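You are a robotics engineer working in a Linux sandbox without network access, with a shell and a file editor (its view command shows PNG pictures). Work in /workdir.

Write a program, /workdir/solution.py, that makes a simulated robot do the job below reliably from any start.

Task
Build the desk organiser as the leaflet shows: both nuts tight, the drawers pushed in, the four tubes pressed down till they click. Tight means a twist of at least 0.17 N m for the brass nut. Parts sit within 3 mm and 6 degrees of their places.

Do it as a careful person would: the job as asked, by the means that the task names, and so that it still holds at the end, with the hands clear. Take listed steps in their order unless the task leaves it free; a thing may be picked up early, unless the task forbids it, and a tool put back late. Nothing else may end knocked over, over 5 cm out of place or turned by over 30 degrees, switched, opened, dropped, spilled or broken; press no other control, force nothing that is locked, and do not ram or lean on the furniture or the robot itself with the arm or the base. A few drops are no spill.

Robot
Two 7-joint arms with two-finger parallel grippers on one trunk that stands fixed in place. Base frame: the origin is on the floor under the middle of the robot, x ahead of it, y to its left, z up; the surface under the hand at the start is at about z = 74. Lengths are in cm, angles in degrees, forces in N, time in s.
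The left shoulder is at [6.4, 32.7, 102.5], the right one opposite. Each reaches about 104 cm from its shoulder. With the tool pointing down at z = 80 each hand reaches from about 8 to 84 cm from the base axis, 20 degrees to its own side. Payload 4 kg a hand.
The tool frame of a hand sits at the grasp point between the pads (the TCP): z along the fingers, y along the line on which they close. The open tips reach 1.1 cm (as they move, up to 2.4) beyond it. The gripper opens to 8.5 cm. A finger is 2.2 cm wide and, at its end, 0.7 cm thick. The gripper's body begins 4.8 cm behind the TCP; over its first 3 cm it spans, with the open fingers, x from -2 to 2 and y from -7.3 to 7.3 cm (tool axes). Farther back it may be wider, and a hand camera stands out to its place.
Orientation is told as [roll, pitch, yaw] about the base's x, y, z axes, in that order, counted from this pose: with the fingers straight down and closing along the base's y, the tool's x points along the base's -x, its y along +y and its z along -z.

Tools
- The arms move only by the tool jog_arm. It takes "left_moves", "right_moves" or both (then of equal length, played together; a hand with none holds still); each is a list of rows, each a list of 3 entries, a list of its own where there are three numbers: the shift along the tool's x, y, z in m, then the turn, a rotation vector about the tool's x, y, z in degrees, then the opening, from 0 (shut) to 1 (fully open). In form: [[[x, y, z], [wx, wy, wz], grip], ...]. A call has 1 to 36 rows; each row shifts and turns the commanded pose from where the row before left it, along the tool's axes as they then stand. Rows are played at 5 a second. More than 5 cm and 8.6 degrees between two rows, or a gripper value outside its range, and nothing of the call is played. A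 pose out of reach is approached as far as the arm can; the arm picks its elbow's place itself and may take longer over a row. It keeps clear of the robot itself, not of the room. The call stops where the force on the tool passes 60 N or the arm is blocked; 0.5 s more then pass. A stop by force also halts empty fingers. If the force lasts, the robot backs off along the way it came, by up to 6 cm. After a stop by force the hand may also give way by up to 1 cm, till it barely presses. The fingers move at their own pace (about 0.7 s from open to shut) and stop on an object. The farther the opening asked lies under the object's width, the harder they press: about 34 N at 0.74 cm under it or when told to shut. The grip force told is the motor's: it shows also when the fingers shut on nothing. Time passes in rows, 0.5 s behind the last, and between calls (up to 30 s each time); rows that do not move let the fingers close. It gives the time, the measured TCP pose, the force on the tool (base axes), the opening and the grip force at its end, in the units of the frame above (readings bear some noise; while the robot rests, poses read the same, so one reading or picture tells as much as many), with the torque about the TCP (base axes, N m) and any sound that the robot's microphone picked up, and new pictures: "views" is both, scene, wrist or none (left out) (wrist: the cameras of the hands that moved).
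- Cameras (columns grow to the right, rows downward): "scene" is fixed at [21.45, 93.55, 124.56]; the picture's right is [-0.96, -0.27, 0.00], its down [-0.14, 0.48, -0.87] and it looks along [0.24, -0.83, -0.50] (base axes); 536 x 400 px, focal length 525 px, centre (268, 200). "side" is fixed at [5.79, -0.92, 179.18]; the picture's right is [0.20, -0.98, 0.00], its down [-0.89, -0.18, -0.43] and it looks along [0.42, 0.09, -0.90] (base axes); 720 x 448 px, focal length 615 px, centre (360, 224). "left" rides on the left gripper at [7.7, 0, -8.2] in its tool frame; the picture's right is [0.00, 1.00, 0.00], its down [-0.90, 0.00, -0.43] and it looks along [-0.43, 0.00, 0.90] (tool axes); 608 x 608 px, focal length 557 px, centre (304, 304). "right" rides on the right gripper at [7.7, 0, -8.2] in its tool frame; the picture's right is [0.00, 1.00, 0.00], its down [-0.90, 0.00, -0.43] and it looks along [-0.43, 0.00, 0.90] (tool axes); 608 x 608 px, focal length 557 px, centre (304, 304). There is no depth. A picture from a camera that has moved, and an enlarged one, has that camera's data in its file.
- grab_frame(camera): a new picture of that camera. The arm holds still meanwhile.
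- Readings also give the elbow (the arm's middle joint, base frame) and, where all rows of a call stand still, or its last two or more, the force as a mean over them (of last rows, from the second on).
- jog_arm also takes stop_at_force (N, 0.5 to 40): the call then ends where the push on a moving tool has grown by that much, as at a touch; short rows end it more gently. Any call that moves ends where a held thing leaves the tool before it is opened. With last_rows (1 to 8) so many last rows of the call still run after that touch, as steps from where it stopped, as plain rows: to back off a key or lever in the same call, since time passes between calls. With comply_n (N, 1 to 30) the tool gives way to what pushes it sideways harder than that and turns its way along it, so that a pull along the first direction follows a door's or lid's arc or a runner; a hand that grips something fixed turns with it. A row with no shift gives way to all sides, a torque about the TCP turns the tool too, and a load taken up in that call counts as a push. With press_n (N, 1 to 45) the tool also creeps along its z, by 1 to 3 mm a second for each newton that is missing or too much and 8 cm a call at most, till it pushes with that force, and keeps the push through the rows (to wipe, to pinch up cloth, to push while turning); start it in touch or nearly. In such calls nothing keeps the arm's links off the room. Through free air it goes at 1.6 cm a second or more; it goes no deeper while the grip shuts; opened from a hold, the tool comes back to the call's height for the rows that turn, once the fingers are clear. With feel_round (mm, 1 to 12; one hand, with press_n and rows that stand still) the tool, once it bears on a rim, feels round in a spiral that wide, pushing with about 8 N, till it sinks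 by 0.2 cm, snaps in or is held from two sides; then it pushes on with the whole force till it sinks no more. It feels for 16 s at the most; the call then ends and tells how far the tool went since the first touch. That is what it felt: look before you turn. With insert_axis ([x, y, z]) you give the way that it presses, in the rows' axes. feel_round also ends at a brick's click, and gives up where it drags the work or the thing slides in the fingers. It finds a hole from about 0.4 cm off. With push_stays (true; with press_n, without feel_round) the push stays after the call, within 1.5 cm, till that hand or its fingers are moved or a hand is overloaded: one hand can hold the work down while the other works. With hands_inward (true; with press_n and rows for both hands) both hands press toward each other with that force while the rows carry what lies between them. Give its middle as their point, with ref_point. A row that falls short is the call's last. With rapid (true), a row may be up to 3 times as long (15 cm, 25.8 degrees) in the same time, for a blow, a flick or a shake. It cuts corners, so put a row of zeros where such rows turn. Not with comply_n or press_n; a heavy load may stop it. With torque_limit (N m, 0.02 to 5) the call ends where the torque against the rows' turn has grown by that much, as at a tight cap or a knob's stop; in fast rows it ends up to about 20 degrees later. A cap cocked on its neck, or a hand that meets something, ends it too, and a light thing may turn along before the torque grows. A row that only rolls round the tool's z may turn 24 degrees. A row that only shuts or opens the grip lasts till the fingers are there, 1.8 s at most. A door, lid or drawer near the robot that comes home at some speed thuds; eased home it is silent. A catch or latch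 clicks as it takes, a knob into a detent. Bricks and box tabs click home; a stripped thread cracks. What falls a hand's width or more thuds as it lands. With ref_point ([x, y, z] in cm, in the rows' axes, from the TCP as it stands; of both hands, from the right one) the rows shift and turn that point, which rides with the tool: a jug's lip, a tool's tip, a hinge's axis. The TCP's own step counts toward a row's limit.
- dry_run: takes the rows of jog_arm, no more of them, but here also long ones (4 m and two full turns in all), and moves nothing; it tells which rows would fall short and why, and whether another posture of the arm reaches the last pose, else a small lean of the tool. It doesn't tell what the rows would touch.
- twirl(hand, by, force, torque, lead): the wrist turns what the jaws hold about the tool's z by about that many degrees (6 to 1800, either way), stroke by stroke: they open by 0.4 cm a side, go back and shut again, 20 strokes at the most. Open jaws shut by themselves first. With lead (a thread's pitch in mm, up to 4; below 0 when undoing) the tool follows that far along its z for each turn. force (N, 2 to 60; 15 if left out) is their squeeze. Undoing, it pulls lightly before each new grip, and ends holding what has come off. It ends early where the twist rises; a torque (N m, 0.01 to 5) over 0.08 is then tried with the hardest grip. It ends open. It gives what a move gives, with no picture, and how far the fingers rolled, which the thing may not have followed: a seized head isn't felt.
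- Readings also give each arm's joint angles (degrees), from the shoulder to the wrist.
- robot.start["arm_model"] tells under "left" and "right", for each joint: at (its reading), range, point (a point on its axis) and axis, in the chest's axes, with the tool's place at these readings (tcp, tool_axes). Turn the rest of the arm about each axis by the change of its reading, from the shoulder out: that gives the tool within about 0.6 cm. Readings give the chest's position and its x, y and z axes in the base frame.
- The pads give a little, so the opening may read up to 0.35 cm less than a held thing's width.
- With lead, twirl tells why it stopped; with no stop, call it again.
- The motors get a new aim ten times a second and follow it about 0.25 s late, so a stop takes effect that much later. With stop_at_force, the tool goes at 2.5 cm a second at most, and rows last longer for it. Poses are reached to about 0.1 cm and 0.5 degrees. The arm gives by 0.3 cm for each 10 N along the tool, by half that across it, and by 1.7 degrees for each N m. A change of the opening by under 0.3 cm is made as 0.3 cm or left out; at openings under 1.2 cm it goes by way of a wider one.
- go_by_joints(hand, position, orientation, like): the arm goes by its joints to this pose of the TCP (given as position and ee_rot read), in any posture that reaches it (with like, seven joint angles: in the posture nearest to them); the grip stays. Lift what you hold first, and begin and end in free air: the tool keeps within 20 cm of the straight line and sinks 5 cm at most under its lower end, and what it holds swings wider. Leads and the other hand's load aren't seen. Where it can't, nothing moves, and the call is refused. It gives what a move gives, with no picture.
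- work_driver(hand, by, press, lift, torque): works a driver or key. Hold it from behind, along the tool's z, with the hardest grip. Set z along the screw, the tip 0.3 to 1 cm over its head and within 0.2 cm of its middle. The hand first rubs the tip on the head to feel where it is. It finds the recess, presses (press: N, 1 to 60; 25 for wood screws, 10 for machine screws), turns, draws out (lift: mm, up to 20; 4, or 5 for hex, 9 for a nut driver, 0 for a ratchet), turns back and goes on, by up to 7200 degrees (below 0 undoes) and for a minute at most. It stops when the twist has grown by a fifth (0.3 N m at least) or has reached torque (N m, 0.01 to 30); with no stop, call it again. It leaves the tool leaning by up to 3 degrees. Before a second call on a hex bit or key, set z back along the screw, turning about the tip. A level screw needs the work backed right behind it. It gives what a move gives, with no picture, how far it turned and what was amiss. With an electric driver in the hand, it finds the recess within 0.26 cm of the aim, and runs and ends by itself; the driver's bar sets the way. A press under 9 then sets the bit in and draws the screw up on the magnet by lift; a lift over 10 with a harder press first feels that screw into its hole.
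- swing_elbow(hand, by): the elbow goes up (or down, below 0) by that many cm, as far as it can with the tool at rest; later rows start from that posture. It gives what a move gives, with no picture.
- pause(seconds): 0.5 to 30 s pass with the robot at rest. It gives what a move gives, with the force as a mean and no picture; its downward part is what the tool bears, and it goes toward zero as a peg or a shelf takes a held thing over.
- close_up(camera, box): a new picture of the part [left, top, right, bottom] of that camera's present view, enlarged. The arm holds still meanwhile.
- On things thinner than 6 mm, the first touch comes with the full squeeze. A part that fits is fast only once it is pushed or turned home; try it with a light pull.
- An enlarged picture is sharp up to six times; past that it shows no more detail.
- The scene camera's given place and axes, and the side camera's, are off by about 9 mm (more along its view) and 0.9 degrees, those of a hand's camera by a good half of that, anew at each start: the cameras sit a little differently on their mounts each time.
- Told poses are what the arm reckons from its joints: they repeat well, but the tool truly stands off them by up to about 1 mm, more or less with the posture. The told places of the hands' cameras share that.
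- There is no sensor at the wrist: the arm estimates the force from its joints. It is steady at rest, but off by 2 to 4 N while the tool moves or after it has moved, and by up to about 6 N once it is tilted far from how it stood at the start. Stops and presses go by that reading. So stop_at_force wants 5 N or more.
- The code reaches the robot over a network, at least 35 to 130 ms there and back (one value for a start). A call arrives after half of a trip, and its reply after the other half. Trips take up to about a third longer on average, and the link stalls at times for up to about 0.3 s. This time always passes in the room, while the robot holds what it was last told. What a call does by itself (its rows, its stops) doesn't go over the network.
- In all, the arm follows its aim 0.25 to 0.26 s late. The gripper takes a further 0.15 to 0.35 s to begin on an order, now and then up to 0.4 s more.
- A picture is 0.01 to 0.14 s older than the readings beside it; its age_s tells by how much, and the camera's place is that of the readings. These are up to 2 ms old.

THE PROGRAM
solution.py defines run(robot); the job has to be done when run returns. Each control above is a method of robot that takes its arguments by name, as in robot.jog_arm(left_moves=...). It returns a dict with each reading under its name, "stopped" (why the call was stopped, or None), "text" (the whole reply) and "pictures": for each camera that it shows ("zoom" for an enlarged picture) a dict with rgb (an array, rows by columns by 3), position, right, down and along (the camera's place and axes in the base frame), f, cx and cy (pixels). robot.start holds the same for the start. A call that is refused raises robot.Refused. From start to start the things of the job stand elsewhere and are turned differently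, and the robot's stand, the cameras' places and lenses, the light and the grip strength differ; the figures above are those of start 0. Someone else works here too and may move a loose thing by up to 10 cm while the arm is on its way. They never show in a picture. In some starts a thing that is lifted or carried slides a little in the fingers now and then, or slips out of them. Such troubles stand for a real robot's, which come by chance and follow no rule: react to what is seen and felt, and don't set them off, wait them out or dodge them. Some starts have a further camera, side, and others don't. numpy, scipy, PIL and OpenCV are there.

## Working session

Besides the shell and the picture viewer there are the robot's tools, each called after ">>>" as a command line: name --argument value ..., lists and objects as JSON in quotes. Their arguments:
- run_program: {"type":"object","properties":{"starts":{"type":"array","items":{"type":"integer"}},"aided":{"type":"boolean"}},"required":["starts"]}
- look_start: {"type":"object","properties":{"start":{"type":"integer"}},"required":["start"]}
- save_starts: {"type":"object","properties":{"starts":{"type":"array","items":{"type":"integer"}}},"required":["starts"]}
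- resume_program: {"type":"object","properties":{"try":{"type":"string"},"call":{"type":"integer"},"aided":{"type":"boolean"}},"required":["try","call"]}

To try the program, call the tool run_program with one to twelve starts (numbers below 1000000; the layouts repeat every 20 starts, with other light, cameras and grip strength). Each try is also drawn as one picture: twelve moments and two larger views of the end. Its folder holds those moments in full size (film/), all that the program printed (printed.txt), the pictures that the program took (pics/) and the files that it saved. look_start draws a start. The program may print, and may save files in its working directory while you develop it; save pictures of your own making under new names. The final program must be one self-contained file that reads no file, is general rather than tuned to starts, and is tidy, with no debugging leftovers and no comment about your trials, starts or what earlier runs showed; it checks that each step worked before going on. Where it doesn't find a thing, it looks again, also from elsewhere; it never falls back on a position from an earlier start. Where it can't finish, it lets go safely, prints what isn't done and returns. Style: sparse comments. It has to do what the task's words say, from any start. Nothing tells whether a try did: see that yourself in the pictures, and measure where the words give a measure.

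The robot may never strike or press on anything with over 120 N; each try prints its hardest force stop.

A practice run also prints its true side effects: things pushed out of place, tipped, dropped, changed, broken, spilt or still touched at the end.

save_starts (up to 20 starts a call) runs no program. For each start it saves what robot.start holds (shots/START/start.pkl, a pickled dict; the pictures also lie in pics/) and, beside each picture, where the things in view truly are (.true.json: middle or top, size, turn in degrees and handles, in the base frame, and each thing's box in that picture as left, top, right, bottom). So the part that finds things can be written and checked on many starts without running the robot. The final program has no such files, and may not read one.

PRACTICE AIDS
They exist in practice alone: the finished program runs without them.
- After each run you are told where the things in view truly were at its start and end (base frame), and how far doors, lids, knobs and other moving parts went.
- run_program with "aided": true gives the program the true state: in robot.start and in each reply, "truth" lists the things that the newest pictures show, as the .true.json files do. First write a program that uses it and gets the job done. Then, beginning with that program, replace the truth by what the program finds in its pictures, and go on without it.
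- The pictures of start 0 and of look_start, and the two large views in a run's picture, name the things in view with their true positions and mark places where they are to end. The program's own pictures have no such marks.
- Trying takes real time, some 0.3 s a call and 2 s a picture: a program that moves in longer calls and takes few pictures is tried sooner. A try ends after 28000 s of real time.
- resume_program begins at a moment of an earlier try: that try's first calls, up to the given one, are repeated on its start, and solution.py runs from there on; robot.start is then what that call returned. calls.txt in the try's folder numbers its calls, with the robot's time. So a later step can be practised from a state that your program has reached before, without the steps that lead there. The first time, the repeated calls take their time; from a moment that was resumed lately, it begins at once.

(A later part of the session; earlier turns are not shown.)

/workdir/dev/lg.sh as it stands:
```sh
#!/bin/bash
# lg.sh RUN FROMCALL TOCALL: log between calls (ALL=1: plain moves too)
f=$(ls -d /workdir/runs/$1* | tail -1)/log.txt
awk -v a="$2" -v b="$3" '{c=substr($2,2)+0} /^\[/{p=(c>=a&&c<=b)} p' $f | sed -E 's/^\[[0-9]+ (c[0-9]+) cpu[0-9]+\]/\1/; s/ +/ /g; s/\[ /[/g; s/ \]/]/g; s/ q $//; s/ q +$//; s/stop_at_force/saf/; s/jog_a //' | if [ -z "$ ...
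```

>>> run_program --starts '[1044,1045,1046,1047,1048,1050]' --aided true

```text
start 1044: the program ran to its end; ended at 1577 s after 655 calls; force stops 0; side effects: none; picture: runs/054_start1044/film.png
truly, at the start (base frame, cm): organiser floor middle [55.3, 12.4, 77.6], turned -94.0 degrees; handled deck middle [40.0, 11.0, 77.9], turned -90.0 degrees; side wall middle [57.8, 48.3, 77.4], turned -89.0 degrees; side wall middle [57.9, 43.8, 77.4], turned -89.0 degrees; side wall middle [58.0, 39.3, 77.4], turned -89.0 degrees; little drawer middle [44.3, -11.4, 77.2], turned -90.0 degrees; little drawer middle [46.1, -30.1, 77.1], turned 26.0 degrees; forked cheek middle [46.3, 48.1, 77.1], turned -89.0 degrees; forked cheek middle [46.4, 43.6, 77.1], turned -89.0 degrees; tape reel middle [45.6, 34.5, 76.9], turned -89.0 degrees; note divider middle [58.1, 32.8, 78.6], turned -89.0 degrees; brass nut middle [40.2, 48.1, 76.0], turned 108.0 degrees; brass nut middle [39.0, 40.9, 76.0], turned 91.0 degrees; pencil tube middle [59.0, -20.3, 79.4], turned 90.0 degrees; pencil tube middle [59.0, -9.1, 79.4], turned 90.0 degrees; pencil tube middle [59.0, -14.7, 77.9], turned 90.0 degrees
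truly, at the end (base frame, cm): organiser floor middle [55.4, 12.5, 77.6], turned -93.0 degrees; handled deck middle [56.3, 12.4, 83.4], turned -93.0 degrees; side wall middle [56.9, 22.4, 77.4], turned -94.0 degrees; side wall middle [56.3, 12.4, 77.4], turned -93.0 degrees; side wall middle [55.7, 2.4, 77.4], turned -93.0 degrees; little drawer middle [55.4, 17.5, 77.2], turned -93.0 degrees; little drawer middle [54.8, 7.5, 77.2], turned -93.0 degrees; forked cheek middle [55.9, 6.8, 82.2], turned -93.0 degrees; forked cheek middle [56.1, 9.6, 82.2], turned -93.0 degrees; tape reel middle [56.0, 8.1, 83.5], turned -93.0 degrees; note divider middle [55.8, 4.2, 83.7], turned -93.0 degrees; brass nut middle [57.5, 0.4, 81.1], turned -68.0 degrees; brass nut middle [59.0, 24.2, 81.1], turned 29.0 degrees; pencil tube middle [59.4, 19.9, 84.5], turned 86.0 degrees; pencil tube middle [59.2, 15.2, 84.5], turned 84.0 degrees; pencil tube middle [54.0, 20.3, 83.0], turned 101.0 degrees
The organiser is built.

start 1045: the program ran to its end; ended at 4103 s after 1744 calls; force stops 0; side effects: none; picture: runs/054_start1045/film.png
truly, at the start (base frame, cm): organiser floor middle [64.8, 0.8, 77.6], turned -88.0 degrees; handled deck middle [49.3, 0.9, 77.9], turned -95.0 degrees; side wall middle [66.5, 37.3, 77.4], turned -93.0 degrees; side wall middle [66.3, 32.8, 77.4], turned -93.0 degrees; side wall middle [66.1, 28.3, 77.4], turned -93.0 degrees; little drawer middle [54.3, -21.4, 77.2], turned -90.0 degrees; little drawer middle [54.3, -33.6, 77.2], turned -90.0 degrees; forked cheek middle [55.0, 37.8, 77.1], turned -93.0 degrees; forked cheek middle [54.8, 33.3, 77.1], turned -93.0 degrees; tape reel middle [53.4, 24.4, 76.9],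 turned -93.0 degrees; note divider middle [65.8, 21.8, 78.6], turned -93.0 degrees; brass nut middle [47.5, 37.1, 76.0], turned 87.0 degrees; brass nut middle [48.2, 41.0, 76.0], turned -13.0 degrees; pencil tube middle [69.0, -30.3, 79.4], turned 90.0 degrees; pencil tube middle [69.0, -19.1, 79.4], turned 90.0 degrees; pencil tube middle [54.0, -43.4, 75.5], turned 177.0 degrees
truly, at the end (base frame, cm): organiser floor middle [66.7, 0.8, 77.6], turned -93.0 degrees; handled deck middle [67.6, 0.8, 83.4], turned -93.0 degrees; side wall middle [68.1, 10.7, 77.4], turned -93.0 degrees; side wall middle [67.5, 0.8, 77.4], turned -93.0 degrees; side wall middle [67.0, -9.2, 77.4], turned -93.0 degrees; little drawer middle [66.7, 5.9, 77.2], turned -93.0 degrees; little drawer middle [66.1, -4.1, 77.2], turned -93.0 degrees; forked cheek middle [67.2, -4.9, 82.2], turned -93.0 degrees; forked cheek middle [67.4, -2.0, 82.2], turned 87.0 degrees; tape reel middle [49.6, 0.9, 75.9], turned -175.0 degrees; note divider middle [67.1, -7.4, 83.7], turned -93.0 degrees; brass nut middle [70.2, 12.5, 81.1], turned 23.0 degrees; brass nut middle [68.8, -11.3, 81.1], turned 18.0 degrees; pencil tube middle [70.7, 8.3, 84.5], turned 132.0 degrees; pencil tube middle [70.4, 3.6, 84.5], turned 117.0 degrees; pencil tube middle [65.3, 8.6, 83.0], turned 43.0 degrees
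Not done: reel

start 1046: the program ran to its end; ended at 1982 s after 859 calls; force stops 0; side effects: none; picture: runs/054_start1046/film.png
truly, at the start (base frame, cm): organiser floor middle [51.4, -8.5, 77.6], turned -97.0 degrees; handled deck middle [34.9, -7.5, 77.9], turned -90.0 degrees; side wall middle [51.5, 28.0, 77.4], turned -90.0 degrees; side wall middle [51.5, 23.5, 77.4], turned -90.0 degrees; side wall middle [51.5, 19.0, 77.4], turned -90.0 degrees; little drawer middle [42.2, -31.8, 77.2], turned 100.0 degrees; little drawer middle [37.2, -47.5, 77.2], turned 19.0 degrees; forked cheek middle [40.0, 28.0, 77.1], turned -90.0 degrees; forked cheek middle [40.0, 23.5, 77.1], turned -90.0 degrees; tape reel middle [39.0, 14.5, 76.9], turned -90.0 degrees; note divider middle [51.5, 12.5, 78.6], turned -90.0 degrees; brass nut middle [35.1, 30.1, 76.0], turned 9.0 degrees; brass nut middle [50.4, 32.2, 75.3], turned -179.0 degrees; pencil tube middle [54.0, -40.3, 79.4], turned 90.0 degrees; pencil tube middle [54.0, -29.1, 79.4], turned 90.0 degrees; pencil tube middle [52.7, -52.8, 75.5], turned 89.0 degrees
truly, at the end (base frame, cm): organiser floor middle [51.7, -8.4, 77.6], turned -98.0 degrees; handled deck middle [52.5, -8.5, 83.4], turned -98.0 degrees; side wall middle [53.9, 1.4, 77.4], turned -98.0 degrees; side wall middle [52.5, -8.5, 77.4], turned -98.0 degrees; side wall middle [51.2, -18.4, 77.4], turned -98.0 degrees; little drawer middle [52.1, -3.3, 77.2], turned -98.0 degrees; little drawer middle [50.7, -13.3, 77.2], turned -98.0 degrees; forked cheek middle [51.8, -14.1, 82.2], turned 82.0 degrees; forked cheek middle [52.2, -11.3, 82.2], turned -98.0 degrees; tape reel middle [52.1, -12.7, 83.5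], turned -98.0 degrees; note divider middle [51.5, -16.6, 83.7], turned -97.0 degrees; brass nut middle [56.1, 3.0, 81.1], turned -149.0 degrees; brass nut middle [52.9, -20.6, 81.1], turned -75.0 degrees; pencil tube middle [56.2, -1.2, 84.5], turned 119.0 degrees; pencil tube middle [55.6, -5.9, 84.5], turned 112.0 degrees; pencil tube middle [50.9, -0.5, 83.0], turned 118.0 degrees
The organiser is built.

start 1047: the program ran to its end; ended at 2897 s after 1263 calls; force stops 0; side effects: none; picture: runs/054_start1047/film.png
truly, at the start (base frame, cm): organiser floor middle [59.9, -2.4, 77.6], turned -90.0 degrees; handled deck middle [45.8, -2.7, 77.9], turned -93.0 degrees; side wall middle [64.4, 32.7, 77.4], turned -90.0 degrees; side wall middle [64.3, 28.2, 77.4], turned -90.0 degrees; side wall middle [64.3, 23.7, 77.4], turned -90.0 degrees; little drawer middle [49.3, -26.4, 77.2], turned -90.0 degrees; little drawer middle [47.1, -39.8, 77.2], turned -15.0 degrees; forked cheek middle [52.9, 32.8, 77.1], turned -90.0 degrees; forked cheek middle [52.8, 28.3, 77.1], turned -90.0 degrees; tape reel middle [51.8, 19.3, 76.9], turned -90.0 degrees; note divider middle [64.3, 17.2, 78.6], turned -90.0 degrees; brass nut middle [54.1, 23.9, 76.0], turned 84.0 degrees; brass nut middle [45.1, 27.9, 76.0], turned -170.0 degrees; pencil tube middle [79.3, -37.8, 75.5], turned -74.0 degrees; pencil tube middle [64.0, -24.1, 79.4], turned 90.0 degrees; pencil tube middle [53.2, -49.6, 75.5], turned -19.0 degrees
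truly, at the end (base frame, cm): organiser floor middle [59.8, -2.3, 77.6], turned -90.0 degrees; handled deck middle [60.7, -2.3, 83.4], turned -90.0 degrees; side wall middle [60.7, -2.4, 77.4], turned -90.0 degrees; side wall middle [60.7, 7.7, 77.4], turned -90.0 degrees; side wall middle [60.7, -12.3, 77.4], turned -90.0 degrees; little drawer middle [59.6, 2.8, 77.2], turned -90.0 degrees; little drawer middle [59.5, -7.3, 77.2], turned -90.0 degrees; forked cheek middle [60.7, -7.9, 82.2], turned -90.0 degrees; forked cheek middle [60.7, -5.1, 82.2], turned -90.0 degrees; tape reel middle [45.8, -0.9, 76.4], turned -180.0 degrees; note divider middle [60.6, -10.5, 83.7], turned -90.0 degrees; brass nut middle [62.7, 9.5, 81.1], turned 80.0 degrees; brass nut middle [62.6, -14.3, 81.1], turned -124.0 degrees; pencil tube middle [63.4, 5.4, 84.5], turned 118.0 degrees; pencil tube middle [63.4, 0.7, 84.5], turned 120.0 degrees; pencil tube middle [58.0, 5.4, 83.0], turned 135.0 degrees
Not done: reel

start 1048: the program ran to its end; ended at 5920 s after 1795 calls; force stops 0; side effects: none; picture: runs/054_start1048/film.png
truly, at the start (base frame, cm): organiser floor middle [66.4, 12.4, 77.6], turned -89.0 degrees; handled deck middle [50.0, 11.0, 77.9], turned -90.0 degrees; side wall middle [69.1, 47.6, 77.4], turned -90.0 degrees; side wall middle [69.1, 43.1, 77.4], turned -90.0 degrees; side wall middle [69.1, 38.6, 77.4], turned -90.0 degrees; little drawer middle [54.6, -10.8, 77.2], turned -94.0 degrees; little drawer middle [51.0, -26.2, 77.2], turned -115.0 degrees; forked cheek middle [57.6, 47.6, 77.1], turned -90.0 degrees; forked cheek middle [57.6, 43.1, 77.1], turned -90.0 degrees; tape reel middle [56.6, 34.1, 76.9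], turned -90.0 degrees; note divider middle [69.1, 32.1, 78.6], turned -90.0 degrees; brass nut middle [59.5, 39.0, 76.0], turned -140.0 degrees; brass nut middle [52.0, 42.0, 76.0], turned 60.0 degrees; pencil tube middle [68.7, -20.6, 79.4], turned 86.0 degrees; pencil tube middle [69.4, -9.5, 79.4], turned 86.0 degrees; pencil tube middle [69.0, -15.1, 77.9], turned 86.0 degrees
truly, at the end (base frame, cm): organiser floor middle [66.5, 12.4, 77.6], turned -90.0 degrees; handled deck middle [67.3, 12.4, 83.4], turned -89.0 degrees; side wall middle [67.2, 22.4, 77.4], turned -90.0 degrees; side wall middle [67.3, 12.4, 77.4], turned -90.0 degrees; side wall middle [67.4, 2.4, 77.4], turned -90.0 degrees; little drawer middle [66.1, 17.5, 77.2], turned -90.0 degrees; little drawer middle [66.2, 7.4, 77.2], turned -90.0 degrees; forked cheek middle [67.4, 6.8, 82.2], turned -89.0 degrees; forked cheek middle [67.3, 9.6, 82.2], turned -89.0 degrees; tape reel middle [56.6, 34.1, 76.9], turned -90.0 degrees; note divider middle [21.6, 10.0, 4.9], turned -156.0 degrees; brass nut middle [69.2, 24.3, 81.1], turned -165.0 degrees; brass nut middle [69.4, 0.5, 81.1], turned 112.0 degrees; pencil tube middle [70.0, 20.1, 84.5], turned 71.0 degrees; pencil tube middle [70.0, 15.4, 84.5], turned 42.0 degrees; pencil tube middle [64.6, 20.1, 83.0], turned 72.0 degrees
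Not done: divider, reel

start 1050: the program ran to its end; ended at 2258 s after 942 calls; force stops 0; side effects: none; picture: runs/054_start1050/film.png
truly, at the start (base frame, cm): organiser floor middle [45.1, -8.8, 77.6], turned -89.0 degrees; handled deck middle [29.5, -8.5, 77.9], turned -90.0 degrees; side wall middle [47.3, 26.8, 77.4], turned -91.0 degrees; side wall middle [47.3, 22.3, 77.4], turned -91.0 degrees; side wall middle [47.2, 17.8, 77.4], turned -91.0 degrees; little drawer middle [32.3, -30.8, 77.2], turned -180.0 degrees; little drawer middle [30.3, -42.4, 77.2], turned 88.0 degrees; forked cheek middle [35.8, 26.9, 77.1], turned -91.0 degrees; forked cheek middle [35.8, 22.4, 77.1], turned -91.0 degrees; tape reel middle [34.7, 13.4, 76.9], turned -91.0 degrees; note divider middle [47.2, 11.3, 78.6], turned -91.0 degrees; brass nut middle [28.8, 28.8, 76.0], turned -74.0 degrees; brass nut middle [28.2, 19.9, 76.0], turned 89.0 degrees; pencil tube middle [49.0, -40.3, 79.4], turned 90.0 degrees; pencil tube middle [49.0, -29.1, 79.4], turned 90.0 degrees; pencil tube middle [38.8, -53.3, 75.5], turned 180.0 degrees
truly, at the end (base frame, cm): organiser floor middle [45.2, -8.7, 77.6], turned -89.0 degrees; handled deck middle [46.1, -8.7, 83.4], turned -89.0 degrees; side wall middle [45.8, 1.3, 77.4], turned 91.0 degrees; side wall middle [46.1, -8.7, 77.4], turned -89.0 degrees; side wall middle [46.3, -18.7, 77.4], turned 91.0 degrees; little drawer middle [44.8, -3.9, 77.2], turned -89.0 degrees; little drawer middle [45.0, -13.7, 77.2], turned -89.0 degrees; forked cheek middle [46.3, -14.3, 82.2], turned -89.0 degrees; forked cheek middle [46.2, -11.5, 82.2], turned -88.0 degrees; tape reel middle [46.3, -12.9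, 83.5], turned -89.0 degrees; note divider middle [46.3, -16.9, 83.7], turned -89.0 degrees; brass nut middle [48.3, -20.6, 81.1], turned -30.0 degrees; brass nut middle [47.8, 3.2, 81.1], turned 47.0 degrees; pencil tube middle [48.6, -0.9, 84.5], turned 61.0 degrees; pencil tube middle [48.7, -5.6, 84.5], turned 122.0 degrees; pencil tube middle [43.2, -1.1, 83.0], turned 31.0 degrees
The organiser is built.
```

```bash
cd /workdir; grep -E "HARNESS|PRINT|WIGGLE|SETDOWN|JOB|DRAG" runs/054_start1047/log.txt | cut -c1-200 | tail -60
```

```text
[412 c186 cpu122] === JOB deck
[453 c212 cpu125] === JOB left nut
[656 c255 cpu136] === JOB right nut
[1036 c331 cpu149] === JOB left drawer
[1104 c373 cpu160] === JOB right drawer
[1167 c412 cpu172] === JOB green tube
[1197 c433 cpu174] === JOB yellow tube
[1284 c491 cpu182]  WIGGLE 0.15 0.47
[1298 c498 cpu182] === JOB blue tube
[1350 c524 cpu185] === JOB pink tube
[1476 c583 cpu192] === JOB inner cheek
[1506 c604 cpu194] === JOB outer cheek
[1531 c622 cpu198] === JOB divider
[1578 c651 cpu211] === JOB reel
[1589 c657 cpu215]  HARNESS swing reel 34
[1599 c664 cpu215]  HARNESS late reel drop [-0.29  0.96  0.  ]
[1605 c668 cpu215] PRINT reel: the reel slipped out of the fingers
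[1772 c728 cpu247]  SETDOWN right tool [44.69 -2.67 77.56] yaw -0 tilt 45 pt [0. 0. 0.] w 4.8 cost 3.40
[1810 c742 cpu253]  HARNESS swing reel -33
[1825 c752 cpu254] PRINT reel: the reel has turned in the fingers
[1840 c761 cpu255]  SETDOWN right tool [45.23 -2.67 77.62] yaw 0 tilt 28 pt [0. 0. 0.] w 4.8 cost 0.94
[1932 c796 cpu266]  HARNESS swing reel -47
[1937 c798 cpu266] PRINT reel: the right hand was stopped on its way
[2010 c830 cpu280]  HARNESS swing reel -33
[2024 c840 cpu281] PRINT reel: the reel has turned in the fingers
[2055 c850 cpu282]  SETDOWN right tool [45.97 -2.48 77.29] yaw 14 tilt 9 pt [0. 0. 0.] w 4.8 cost 0.10
[2115 c880 cpu304]  HARNESS swing reel 40
[2129 c890 cpu305] PRINT reel: the reel has turned in the fingers
[2142 c898 cpu307]  SETDOWN right tool [46.44 -3.91 78.18] yaw -32 tilt 45 pt [0. 0. 0.] w 4.8 cost 2.37
[2179 c919 cpu315]  HARNESS swing reel -35
[2193 c929 cpu316] PRINT reel: the reel has turned in the fingers
[2206 c937 cpu317]  SETDOWN right tool [45.13 -2.68 77.47] yaw 0 tilt 35 pt [0. 0. 0.] w 4.8 cost 1.44
[2293 c971 cpu336]  HARNESS swing reel -34
[2303 c977 cpu336] PRINT reel: the reel slipped out of the fingers
[2512 c1061 cpu383] PRINT reel: no loose reel is to be seen
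[2764 c1157 cpu446]  HARNESS swing reel -31
[2780 c1167 cpu447] PRINT reel: the reel has turned in the fingers
[2798 c1176 cpu448]  SETDOWN left tool [45.03 -0.66 77.44] yaw -0 tilt 40 pt [0. 0. 0.] w 4.8 cost 1.91
[2829 c1189 cpu450] PRINT reel: the left hand was stopped on its way
[2833 c1193 cpu450] PRINT reel: the left hand was stopped on its way
[2837 c1197 cpu450] PRINT reel: the left hand was stopped on its way
[2840 c1201 cpu450] PRINT reel: the left hand was stopped on its way
[2844 c1205 cpu450] PRINT reel: the left hand was stopped on its way
[2844 c1205 cpu450] PRINT reel: given up
[2847 c1211 cpu451] PRINT clearing the hands: the left hand does not reach [ 26.  56. 106.]
[2851 c1215 cpu451] PRINT clearing the hands: the left hand was stopped on its way
[2855 c1219 cpu451] PRINT clearing the hands: the left hand was stopped on its way
[2858 c1223 cpu451] PRINT clearing the hands: the left hand was stopped on its way
[2862 c1227 cpu451] PRINT clearing the hands: the left hand was stopped on its way
[2866 c1231 cpu451] PRINT clearing the hands: the left hand was stopped on its way
[2870 c1235 cpu451] PRINT clearing the hands: the left hand was stopped on its way
[2874 c1239 cpu451] PRINT clearing the hands: the left hand was stopped on its way
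[2877 c1243 cpu451] PRINT clearing the hands: the left hand was stopped on its way
[2881 c1247 cpu451] PRINT clearing the hands: the left hand was stopped on its way
[2885 c1251 cpu451] PRINT clearing the hands: the left hand was stopped on its way
[2889 c1255 cpu451] PRINT clearing the hands: the left hand was stopped on its way
[2893 c1259 cpu451] PRINT clearing the hands: the left hand was stopped on its way
[2896 c1263 cpu451] PRINT clearing the hands: the left hand was stopped on its way
[2896 c1263 cpu451] PRINT clearing the hands: given up
[2896 c1263 cpu451] PRINT Not done: reel
```

```bash
cd /workdir; cat src/j_builder.py
```

```text
PITCH, NUT_GAP, FREE_TURN, SNUG, TIGHT = 0.08, 0.45, 1770, 0.06, 0.25
DRAWER_OUT = 4.6


class Job:
    def __init__(self, name, kind, x, y, z):
        self.name, self.kind, self.seat = name, kind, flat(x, y, z)
        self.thing, self.turned, self.tries, self.presses = None, 0.0, 0, 0
        self.done = self.doubtful = self.checked = self.clicked = False
        # Where the hand lets go of the part.
        self.first = self.seat.shifted({"drawer": -DRAWER_OUT * X, "nut": 0.35 * Z}.get(kind, 0))
        self.entry = {"deck": 1.8, "nut": 0.9, "reel": 1.7}.get(kind, 0.8)
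        # From here the part does not hide the places that it goes into.
        self.peek = {"deck": vec(4, 0, 6), "wall": vec(0, -2 if y > 5 else 2, 3.2),
                     "drawer": vec(-6.5, 0, 5)}.get(kind, (self.entry + 2) * Z)


def leaflet_steps():
    return [[Job(f"{side} wall", "wall", 0, y, FLOOR_TOP) for side, y in (("right", -10), ("middle", 0), ("left", 10))],
            [Job("deck", "deck", 0, 0, FLOOR_TOP + WALL_HEIGHT)],
            [Job(f"{side} nut", "nut", *rod, DECK_TOP) for side, rod in zip(("left", "right"), RODS)],
            [Job(f"{side} drawer", "drawer", -0.5, y, FLOOR_TOP) for side, y in (("left", 5), ("right", -5))],
            [Job(f"{colour} tube", colour, *hole, DECK_TOP) for colour, hole in TUBE_HOLES.items()],
            [Job(f"{side} cheek", "cheek", 0, y, DECK_TOP) for side, y in (("inner", -2.8), ("outer", -5.6))],
            [Job("divider", "divider", 0, -8.2, DECK_TOP)],
            [Job("reel", "reel", 0, -4.2, DECK_TOP + 3.1)]]


def rolls(tool):
    return [tool @ Pose(R=turn(Z, a)) for a in (85, 0, -85, 0)]


class Builder(Handler):
    def __init__(self, robot):
        super().__init__(robot)
        self.steps = leaflet_steps()
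        self.jobs, self.lost = sum(self.steps, []), []

    def build(self):
        self.persist("survey", self.survey)
        self.assemble()

    def assemble(self):
        for _ in range(4):
            with contextlib.suppress(Undone):
                for step in self.steps:
                    self.take(step)
                return self.persist("last look", self.review)

    def take(self, step):
        """A part that cannot be got at waits till the others of its step are out of the way."""
        for attempt in range(4):
            if attempt == 2:
                self.persist("new survey", self.take_stock)
            for job in step:
                if not job.done:
                    with contextlib.suppress(Blocked):
                        self.install(job)
            if all(job.done for job in step):
                return
        raise Trouble("a part cannot be got at")

    def install(self, job):
        def step():
            try:
                if job.doubtful and any(j.done and j.kind == "cheek" for j in self.jobs):
                    self.review()
                if not job.thing:
                    self.build_in(*self.fetch(job), job)
                if not job.checked:
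                    self.check(job, self.look_at(self.looker(job.thing.middle), job.thing.middle, 28, 0, -5))
                self.finish(job)
                job.done = True
            finally:
                job.doubtful = True

        self.persist(job.name, step)
        for hand in self.hands:
            hand.shunned.clear()

    def persist(self, name, step):
        trouble = None
        for _ in range(14):
            try:
                if trouble:
                    self.recover(trouble)
                return step()
            except (Trouble, self.robot.Refused) as error:
                print(f"{name}: {error}")
                if isinstance(error, (Blocked, Undone)):
                    raise
                trouble = error
        raise Trouble(f"{name}: given up")

    def empty_hands(self):
        for hand in self.hands:
            if hand.load:
                self.put_away(hand)

    def leave(self):
        """Sets down what is still held and takes the hands clear."""
        def clear():
            self.empty_hands()
            for hand in self.hands:
                self.park(hand)

        self.persist("clearing the hands", clear)

    def recover(self, trouble):
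        """Backs the hands off and brings the world up to date."""
        for hand in self.hands:
            try:
                hand.call("pause", seconds=0.5)
            except Dropped:
                self.lost.append((hand.load.kind, hand.pose.p))
                hand.load = None
        for hand in sorted(self.hands, key=lambda h: bool(h.load)):
            if hand.aim.p[2] < 97:
                hand.move(hand.aim.up(3) if hand.load else hand.aim.along(-HOVER))
        if isinstance(trouble, Lost):
            self.find_base()
        while self.lost:
            self.seek(*self.lost.pop())

    def goal(self, job):
        return self.floor.pose @ (job.first if job.kind == "drawer" else job.seat)

    def path_of(self, job, place):
        """The poses that the tool passes while it builds the part in."""
        start = place.tool.shifted(self.floor.pose.R @ job.peek)
        if job.kind == "drawer":
            return [start, start.at_height(place.tool.p[2]), place.tool, place.hover]
        return [start, place.tool.up(job.peek[2]), place.tool, *(rolls(place.tool) if job.kind == "nut" else ()), place.hover]

    def on_site(self, thing):
        """Whether a loose part lies on the organiser or before it, in the way of the next ones."""
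        x, y, _ = self.floor.pose.inv @ thing.middle
        return -18 < x < 7 and abs(y) < 14.5

    def fetch(self, job):
        """Gets a part for the job into a hand, in a grasp that it can be built in with."""
        for hand in self.hands:
            if hand.load:
                job.tries += 1
                for place in self.planner.stances(job.kind, [self.goal(job)], hand, hand.grasp, [], 3):
                    start, *later = self.path_of(job, place)
                    if hand.grasp.fine and job.tries % 3 and hand.can_go(start, later, 92):
                        return hand, place
                self.put_away(hand)
        # Where the fingers have failed at a part several times, it is slid to another place first.
        misses = sum(len(hand.shunned) for hand in self.hands)
        remedies = [self.relay, self.lift_out, self.tip_up, self.make_way, self.drag, self.clear_round]
        remedies = remedies[2:] + remedies[:2] if misses % 3 == 2 else remedies
        for _ in range(6):
            while len(self.world.all(job.kind)) < KIT.get(job.kind, 1):
                self.seek(job.kind)
            loose = [t for t in self.world.all(job.kind) if not t.seat]
            options = []
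            for thing in sorted([t for t in loose if self.on_site(t)] or loose,
                                key=lambda t: norm(t.middle - self.floor.pose.p) + t.pose.tilt):
                thing = thing if thing.sure else self.look_again(thing)
                options.append((thing, self.planner.picks(thing)))
                for pick, later, meeting, place in self.ways(job, *options[-1]):
                    self.pick(thing, pick, later)
                    if meeting:
                        self.pass_on(*meeting)
                        job.doubtful = True
                    return place.hand, place
            if not any(remedy(t, picks, lambda then: any(self.ways(job, t, then)))
                       for remedy in remedies for t, picks in options):
                break
        raise Blocked(f"no way to hold the {job.name} was found")

    def ways(self, job, thing, picks):
        """Plans that take the thing to the job's place, in one hand or passed on to the other."""
        goals = [self.goal(job)]
        for pick, place in self.planner.direct(thing, picks, goals)[:8]:
            later = [pick.tool, pick.tool.up(HOVER), *self.path_of(job, place)]
            if pick.hand.can_go(pick.hover, later, 92):
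                yield pick, later, None, place
        if job.kind in ("nut", "reel", "drawer"):
            return
        spot = vec(np.clip(self.spare[0], 40, 50), np.clip(self.spare[1], -6, 6), self.world.table + 17)
        places = [s for hand in self.hands for grasp in grasps(job.kind) if grasp.fine
                  for s in self.planner.stances(job.kind, goals, hand, grasp, [thing], 2)]
        for pick in itertools.islice((p for p in sorted(picks, key=lambda s: s.cost) if p.reachable), 8):
            for give, take, place in itertools.islice(self.planner.meetings(job.kind, pick, places, spot), 16):
                first, second = [pick.tool, pick.tool.up(HOVER), give.tool, give.hover], [take.tool, *self.path_of(job, place)]
                if pick.hand.can_go(pick.hover, first, 92) and take.hand.can_go(take.hover, second, 92):
                    yield pick, first, (give, take, second), place

    def aim(self, hand, job, view, doubt=0.0):
        """Finds the organiser and the held part in a picture; gives the tool's pose with the part at its place."""
        job.doubtful |= self.feel_hold(hand, view, doubt)
        self.fix_base(view)
        return self.tool_for(job, hand, hand.pose @ hand.held)

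    def tool_for(self, job, hand, near):
        return nearest_likeness(job.kind, self.goal(job), near) @ hand.held.inv

    def build_in(self, hand, place, job):
        if job.kind == "drawer":
            return self.slide_in(hand, place, job)
        force, rest = {"nut": (6, 0.68), "reel": (6, 0.25)}.get(job.kind, (14, 0.36))
        self.go(hand, self.tool_for(job, hand, place.pose).shifted(self.floor.pose.R @ job.peek), self.path_of(job, place)[1:])
        goal = self.aim(hand, job, hand.look())
        hand.move(goal.up(job.peek[2]), goal.up(job.entry + 1.2))
        if job.doubtful and job.kind != "nut":
            self.look_at_hold(hand, self.goal(job).p + 2 * Z)
            goal = self.tool_for(job, hand, hand.pose @ hand.held)
        corners = hand.held @ hand.load.shape.corners
        heights = (goal @ corners)[:, 2]
        hand.settle(goal.up(job.entry + 0.4), corners[heights < heights.min() + 0.7])
        clicks = hand.clicks
        for radius in (0, 0.15, 0.25, 0.35):
            if radius:
                hand.wiggle(radius, min(force / 30, hand.aim.p[2] - goal.p[2]))
            hand.touch(goal.up(-0.3), force)
            if hand.pose.p[2] - goal.p[2] < rest or hand.clicks > clicks:
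                break
        else:
            raise Trouble(f"the {job.kind} does not go into its place")
        if job.kind in TUBE_LENGTHS:
            if hand.clicks == clicks:
                hand.touch(hand.aim.up(-3), 28, 0.15)
            job.clicked = hand.clicks > clicks
        elif job.kind != "nut" and hand.pose.p[2] < goal.p[2] - 0.19:
            hand.touch(goal.up(-0.8), force)
            if hand.pose.p[2] < goal.p[2] - 0.65:
                raise Trouble(f"the {job.kind} does not touch down where it should")
        self.enter(job, hand)
        if job.kind == "nut":
            self.twirl(hand, job, 360, SNUG)
        else:
            self.let_go(hand)
        self.check(job, hand.look())

    def enter(self, job, hand):
        """Counts the held part as built in."""
        job.thing, job.turned, job.checked = self.put_off(hand), 0.0, False
        job.thing.seat = job.first
        self.move_base(self.floor.pose)

    def slide_in(self, hand, place, job):
        """Enters the drawer under the other hand's camera; the organiser is too light to stop a wrong push."""
        def out(by, rise=0.12 - 0.1 * (job.tries % 2)):
            return goal.shifted(self.floor.pose.R @ vec(-by, 0, rise))

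        goal = self.tool_for(job, hand, place.pose)
        self.go(hand, out(6.5, 5), self.path_of(job, place)[1:])
        watcher = self.watch(hand, self.goal(job) @ vec(-2, 0, 3), 45)
        goal = self.aim(hand, job, self.side_view(watcher), 0.1)
        hand.move(out(6.5, 5), out(5.6, 0.6))
        for _ in range(2):
            goal = self.aim(hand, job, self.side_view(watcher), 0.1)
            hand.settle(out(5.4), hand.held @ hand.load.shape.corners, self.floor.pose.R[:, 0])
        base = self.floor.pose
        try:
            for by in (3.9, 2.8, 0):
                hand.touch(out(by), 8, 0.3)
                self.fix_base(self.side_view(watcher))
                if norm(hand.pose.p - out(by).p) > 0.5 or norm(self.floor.pose @ job.seat.p - base @ job.seat.p) > 0.3:
                    raise Trouble("the drawer does not go into its bay")
        except Trouble:
            hand.move(out(6.5))
            raise
        self.enter(job, hand)
        job.checked = True
        self.let_go(hand)

    def measure(self, job, thing, view, slack=2.0):
        """The part's fit in the picture, and its pose counted from its place."""
        built = [t for t in self.world.things if t.seat and t is not thing]
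        others = [(t.shape, t.pose, -0.025) for t in built] + self.in_the_way()
        fit = self.world.fit(job.kind, thing.pose, [view], [*built, thing], others, slack=slack)
        return fit, nearest_likeness(job.kind, (self.floor.pose @ job.seat).inv @ fit.pose, Pose())

    def check(self, job, view):
        """Looks whether the part that was let go sits at its place."""
        self.fix_base(view)
        fit, off = self.measure(job, job.thing, view)
        miss = off.p + job.seat.p - job.first.p
        miss = norm(miss * (1, 1, 1 if miss[2] > 0 else 0.4))
        job.checked = job.clicked or (fit.support > 0.55 and miss < (0.45 if job.kind == "nut" else 0.25) and off.tilt < 4)
        if not job.checked:
            job.thing.seat, job.thing.pose, job.thing = None, fit.pose, None
            raise Trouble(f"the {job.kind} does not sit at its place")

    def finish(self, job):
        if job.kind == "drawer":
            self.push_home(job)
        elif job.kind in TUBE_LENGTHS and not job.clicked:
            self.press_down(job)
        elif job.kind == "nut":
            # A nut that bears on the deck alone levers its other end up, so both stop short of it at first.
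            while job.turned < FREE_TURN:
                self.screw(job, min(720, FREE_TURN + 6 - job.turned), SNUG)
            other = next(j for j in self.jobs if j.kind == "nut" and j is not job)
            for nut, torque in ((job, SNUG), (other, TIGHT), (job, TIGHT), (other, TIGHT)) if other.thing else ():
                # A weak grip slips before the full twist; the lesser ones still leave a margin.
                if not any(self.screw(nut, 640, share * torque) for share in (1, 1, 0.9, 0.82)):
                    raise Trouble(f"the {nut.name} does not get tight")

    def twirl(self, hand, job, by, torque):
        """Screws a nut on; tells whether the twist rose to the torque."""
        text = hand.call("twirl", by=by, force=20, torque=torque, lead=10 * PITCH)["text"]
        rolled = re.search(r"fingers rolled: (-?[\d.]+)", text)
        job.turned += float(rolled.group(1)) if rolled else by
        hand.opening = hand.width if hand.width > 3 else 0.0
        hand.set_opening(grasps("nut")[0].opening)
        hand.move(hand.aim.along(-3.5))
        if "nothing" in text:
            raise Trouble("the fingers lost the nut")
        return "rose to the torque" in text

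    def come_to(self, job, choice, then):
        """Brings a hand over a part that is built in, ready for one of these grasps."""
        options = [s for hand in self.hands for grasp in choice
                   for s in self.planner.stances(job.kind, [job.thing.pose], hand, grasp, [job.thing], 5)]
        for stance in sorted(options, key=lambda s: s.cost + s.hand.aim.gap(s.tool)[0] / 30):
            later = [stance.tool, *then(stance.tool)]
            if stance.hand.can_go(stance.hover, later, 92):
                stance.hand.set_opening(stance.grasp.opening)
                self.go(stance.hand, stance.tool.along(-3.5), later)
                return stance
        raise Trouble(f"no hand reaches the {job.name}")

    def press_down(self, job):
        """Takes hold of a tube that stands in its hole and presses it home."""
        stance = self.come_to(job, [g for g in grasps(job.kind) if g.fine], lambda tool: [tool.up(-1)])
        hand, clicks = stance.hand, stance.hand.clicks
        self.fix_base(hand.look())
        self.grip(hand, job.thing, stance.grasp, Pose(job.thing.pose.p, stance.pose.R))
        hand.load = None
        hand.touch(hand.aim.up(-3), 38, 0.15)
        self.let_go(hand)
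        job.clicked, job.presses = hand.clicks > clicks, job.presses + 1
        if not job.clicked and job.presses < 3:
            raise Trouble("no click was heard")

    def screw(self, job, by, torque):
        """Turns a nut that is on its rod."""
        nut = job.thing
        nut.seat = job.seat.up(max(NUT_GAP - PITCH * job.turned / 360, 0))
        self.move_base(self.floor.pose)
        stance = self.come_to(job, grasps("nut")[:6], rolls)
        hand = stance.hand
        view = hand.look()
        self.fix_base(view)
        fit, off = self.measure(job, nut, view)
        if fit.support < 0.55 or norm(off.p[:2]) > 0.3:
            self.world.things.remove(nut)
            job.thing = None
            raise Trouble("the nut is not on its rod")
        if off.p[2] - (nut.seat.p - job.seat.p)[2] > 0.22:
            job.turned -= 360
        tool = stance.tool.shifted(nut.pose.p - stance.pose.p)
        hand.settle(tool.along(-1.6))
        hand.touch(tool, 8, 0.4)
        if hand.pose.gap(tool)[0] > 0.3:
            raise Trouble("the fingers met something on their way to the nut")
        return self.twirl(hand, job, by, torque) and off.p[2] < 0.35

    def push_home(self, job):
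        """Pushes the drawer in by its knob with the fingertips."""
        drawer = job.thing

        def pushing(out, pitch):
            R = tool_pose(KNOB, self.floor.pose.yaw, pitch).R
            return Pose(self.floor.pose @ job.seat @ (KNOB - vec(out, 0, 0.25)) - R @ vec(-1.1, 0, tip_reach(0)), R)

        def cost(option):
            hand, pitch = option
            room = self.world.room(gripper(0), pushing(0, pitch), [drawer])
            return hand.strain(pushing(0, pitch)) + hand.aim.gap(pushing(0, pitch))[0] / 15 + 10 * max(0.6 - room, 0)

        hand, pitch = min(itertools.product(self.hands, (-4, -15, -30)), key=cost)
        hand.set_opening(0)
        out = job.seat.p[0] - drawer.seat.p[0]
        self.go(hand, pushing(out + 1.5, pitch), [pushing(0, pitch)])
        for beyond in (0.15, 0.3):
            hand.touch(pushing(-beyond, pitch), 8, 0.25)
            hand.move(pushing(2, pitch), pushing(4, pitch).up(14))
            view = hand.look()
            drawer.seat = job.seat
            self.move_base(self.floor.pose)
            self.fix_base(view)
            fit, off = self.measure(job, drawer, view, 0.1)
            if fit.support > 0.55 and fit.marks > 0 and norm(off.p[1:]) < 0.3 and off.p[0] > -0.15:
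                return
            hand.move(pushing(2, pitch))
        raise Trouble("the drawer does not go in")

    def review(self):
        """Looks whether the parts that only rest in the organiser are still at their places."""
        middle = self.floor.pose @ vec(-2, -2, 6)
        placed = [job for job in self.jobs if job.thing and job.kind in ("drawer", "cheek", "divider", "reel")]
        hand, amiss = self.looker(middle), list(placed)
        for yaw in (-15, -35, 55):
            view = self.look_at(hand, middle, 35, yaw)
            self.fix_base(view)
            for job in list(amiss):
                fit, off = self.measure(job, job.thing, view, 0.3 if job.kind == "drawer" else 2)
                if fit.count < 20 or (fit.support > 0.5 and fit.colour > 0.35 and norm(off.p) < 0.3 and off.tilt < 6):
                    amiss.remove(job)
            if not amiss:
                return
        if any(job.kind == "cheek" for job in amiss):
            amiss += [job for job in placed if job.kind == "reel" and job not in amiss]
        self.empty_hands()
        for job in amiss:
            job.done = False
            if job.kind == "drawer":
                job.thing.seat = job.first
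            else:
                job.thing.seat, job.thing.sure, job.thing = None, False, None
        raise Undone("out of place: " + ", ".join(job.name for job in amiss))


def run(robot):
    builder = Builder(robot)
    for step in (builder.build, builder.leave):
        try:
            step()
        except Trouble as error:
            print(error)
    left = [job.name for job in builder.jobs if not job.done or (job.kind in TUBE_LENGTHS and not job.clicked)]
    print("Not done: " + ", ".join(left) if left else "The organiser is built.")
```

```bash
cd /workdir; ALL=1 W=230 dev/lg.sh 054_start1047 1176 1200; cat dev/swing.py; cat tmp/ps.py
```

```text
c1176 look 230 right [51.51 -2.35 103.53] y165.1 t179.9
c1176 FIT 266 base organiser [230] [60.77 -2.37 73.99] y-0.2 t0.0 q0.95 s0.95 c0.97 n1322 d[0.02 -0.02 0. -0. 0. -0.01]
c1176 FIT 267 fit drawer [230] [60.33 2.77 75.3] y-0.3 t0.0 q0.89 s0.93 c0.90 n86 d[0.03 0.13 0. 0.01 0.01 -0.06]
c1176 off left drawer [0.03 0.13 0.] [0.01 0.01 -0.06]
c1176 FIT 268 fit drawer [230] [60.27 -7.34 75.3] y-0.5 t0.0 q0.78 s0.82 c0.89 n91 d[0.02 0.03 0. -0.02 -0.01 -0.21]
c1176 off right drawer [0.02 0.03 0.] [-0.02 -0.01 -0.21]
c1176 FIT 269 fit cheek [230] [60.78 -5.17 80.34] y-0.2 t0.2 q0.94 s0.96 c0.95 n211 d[0.02 -0.01 -0.05 -0.12 -0.06 0.05]
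c1176 off inner cheek [0.02 -0.01 -0.05] [-0.12 -0.06 0.05]
c1176 FIT 270 fit cheek [230] [60.73 -7.97 80.39] y-0.5 t0.2 q0.92 s0.94 c0.94 n213 d[-0.02 -0. -0.01 -0.15 0.15 -0.3]
c1176 off outer cheek [-0.02 -0. -0.01] [-0.15 0.15 -0.3]
c1176 FIT 271 fit divider [230] [60.81 -10.66 80.29] y-0.2 t0.2 q0.91 s0.93 c0.98 n198 d[0.07 -0.09 -0.11 -0.21 0.1 0.07]
c1176 off divider [0.07 -0.09 -0.11] [-0.21 0.1 0.07]
c1176 SETDOWN left tool [45.03 -0.66 77.44] yaw -0 tilt 40 pt [0. 0. 0.] w 4.8 cost 1.91
c1177 r 10 [39.93 -25.99 108.09] [0.3 0. -14.9] F [-0.5 0. -0.8] w 8.52 0.2 q [-25 8 -41 94 5 80 148] 
c1178 go_by r 0 [40.01 -25.97 108.01] [-0.1 -0.1 -14.8] F [-2.1 0.1 -2.3] w 8.52 0.0 q [29 5 19 95 -2 80 156] 
c1180 r 11 [25.91 -56.02 105.92] [0.1 0. -15.3] F [0.9 -1.5 -2.7] w 8.52 0.0 q [56 -31 72 106 29 86 175] 
c1181 l 13 [40.07 25.99 108.06] [-0.2 0. -90.2] F [-0.8 0.5 0.] w 4.8 28.7 q [-48 28 -90 93 -152 -88 47] 
c1182 go_by l 0 [47.76 26.03 108.01] [0. -40.5 0.] F [-1.3 1.3 1.] w 4.8 28.2 q [-104 12 -128 121 -137 -34 -51] 
c1184 l 14 [45. -0.7 80.43] [-0.1 -40. 0.] F [-1.2 0.2 0.5] w 4.8 29.2 q [-92 -51 -134 118 -144 0 -98] 
c1185 look 231 left [45. -0.7 80.43] y180.0 t139.9
c1185 FIT 272 SLID reel [231] [45.91 -0.72 79.34] y-90.0 t2.8 q0.66 s0.99 c0.64 n77 d[0. 0.07 -0.03 -2.61 -0.06 0.01]
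c1185 in tool [0.02 -0.01 1.37] [0.12 0.34 0.11] [0.97, 0.62, 0.75, 0.78, 0.63]
c1186 ! l 10 {'saf': 7} [44.95 -0.7 77.53] [-0.2 -40.1 0.] F [-2.5 0.8 1.2] w 4.8 29.2 q [-91 -56 -133 118 -146 4 -100] 
c1187 l 1 [44.94 -0.68 77.42] [-0.1 -40.1 0.] F [-2.3 0.7 -0.7] w 6.27 0.0
c1188 ! l 3 [43.7 -0.76 78.9] [-0.2 -40.1 0.] F [0.1 -1. -1.] w 6.27 0.1 q ["left hand out of reach, approached as far as the arm can: row 2 (row 2: the arm would meet the robot's body; short by 2.2 cm and 0.0 degrees)"]
c1189 ! l 4 [43.72 -0.75 78.87] [-0.2 -40.1 0.] F [0.1 -0.9 -1.] w 6.27 0.0 q ["left hand out of reach, approached as far as the arm can: row 1 (row 1: the arm would meet the robot's body; short by 1.5 cm and 0.0 degrees)"]
c1189 PRINT reel: the left hand was stopped on its way
c1190 ! pause l 0 {'seconds': 0.5} [43.72 -0.76 78.87] [-0.2 -40.1 0.] F [0.1 -0.9 -1.] w 6.27 0.0 q [-89 -54 -132 119 -145 2 -100] 
c1191 ! pause r 0 {'seconds': 0.5} [25.93 -56. 105.94] [0.1 0. -15.3] F [-1. -1.2 -1.7] w 8.52 0.1 q [56 -31 71 106 29 86 175] 
c1192 ! l 3 [43.71 -0.76 78.87] [-0.2 -40.1 0.] F [0.1 -0.9 -1.] w 6.27 0.1 q ["left hand out of reach, approached as far as the arm can: row 1 (row 1: the arm would meet the robot's body; short by 2.2 cm and 0.0 degrees)"]
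c1193 ! l 5 [43.71 -0.76 78.87] [-0.2 -40.1 0.] F [0.1 -0.9 -1.] w 6.27 0.1 q ["left hand out of reach, approached as far as the arm can: row 1 (row 1: the arm would meet the robot's body; short by 1.6 cm and 0.0 degrees)"]
c1193 PRINT reel: the left hand was stopped on its way
c1194 ! pause l 0 {'seconds': 0.5} [43.71 -0.75 78.87] [-0.2 -40.1 0.] F [0.1 -0.9 -1.] w 6.27 0.1 q [-89 -54 -132 119 -145 2 -100] 
c1195 ! pause r 0 {'seconds': 0.5} [25.93 -56. 105.93] [0.1 0. -15.3] F [-1. -1.1 -1.7] w 8.52 0.0 q [56 -31 71 106 29 86 175] 
c1196 ! l 3 [43.71 -0.75 78.87] [-0.2 -40.1 0.] F [0.1 -1. -1.] w 6.27 0.1 q ["left hand out of reach, approached as far as the arm can: row 1 (row 1: the arm would meet the robot's body; short by 2.2 cm and 0.0 degrees)"]
c1197 ! l 5 [43.71 -0.75 78.87] [-0.2 -40.1 0.] F [0.1 -0.9 -1.] w 6.27 0.0 q ["left hand out of reach, approached as far as the arm can: row 1 (row 1: the arm would meet the robot's body; short by 1.6 cm and 0.0 degrees)"]
c1197 PRINT reel: the left hand was stopped on its way
c1198 ! pause l 0 {'seconds': 0.5} [43.71 -0.76 78.87] [-0.2 -40.1 0.] F [0.1 -0.9 -1.] w 6.27 0.1 q [-89 -54 -132 119 -145 2 -100] 
c1199 ! pause r 0 {'seconds': 0.5} [25.93 -56. 105.94] [0.1 0. -15.3] F [-1. -1.1 -1.6] w 8.52 0.0 q [56 -31 71 106 29 86 175] 
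c1200 ! l 3 [43.71 -0.76 78.87] [-0.2 -40.1 0.] F [0.2 -0.9 -1.1] w 6.27 0.0 q ["left hand out of reach, approached as far as the arm can: row 1 (row 1: the arm would meet the robot's body; short by 2.2 cm and 0.0 degrees)"]
import random
SW = random.Random()
_grip = Builder.grip
SWUNG = set()
def grip(self, hand, thing, grasp, pose):
    if not SWUNG: SW.seed(round(self.floor.pose.p[0] * 100) + round(float(hand.white[0]) * 10)); SWUNG.add(0)
    if thing in self.world.things and not thing.seat and SW.random() < PSWING.get(thing.kind, 0.3):
        for _ in range(12):
            a = SW.choice((1, -1)) * SW.uniform(28, 55) * (0.6 if thing.kind in ('deck', 'drawer') else 1)
            g = copy.copy(grasp); R = turn(grasp.tool.R[:, 1], a)
            g.tool = Pose(grasp.point + R @ (grasp.tool.p - grasp.point), R @ grasp.tool.R)
            st = Stance(hand, g, pose, 0)
            if (hand.strain(st.tool) + hand.strain(st.hover) < np.inf and self.planner.room(st, [thing]) > 0.3
                    and room_between(gripper(g.opening), g.tool, thing.shape, Pose()) > 0.1
                    and hand.room_along(hand.q, through([hand.aim, hand.aim.along(-4), st.hover, st.tool, st.tool.up(5)])) > 2):
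                note(' HARNESS swing', thing.kind, round(a))
                hand.move(hand.aim.along(-4), st.hover)
                _grip(self, hand, thing, g, pose)
                hand.move(hand.aim.up(1.5), step=0.5); hand.move(hand.aim.up(7))
                hand.grasp, hand.held = grasp, grasp.tool.inv
                return
    _grip(self, hand, thing, grasp, pose)
Builder.grip = grip
PSWING = {'wall': 0.3, 'deck': 0.3, 'nut': 0.25, 'drawer': 0.2, 'reel': 0.7, 'divider': 0.4, 'cheek': 0.4, 'green': 0.15, 'blue': 0.15, 'pink': 0.15, 'yellow': 0.15}
MODES = [('reel','drop'),('reel','push'),('divider','drop'),('outer cheek','drop')]
```

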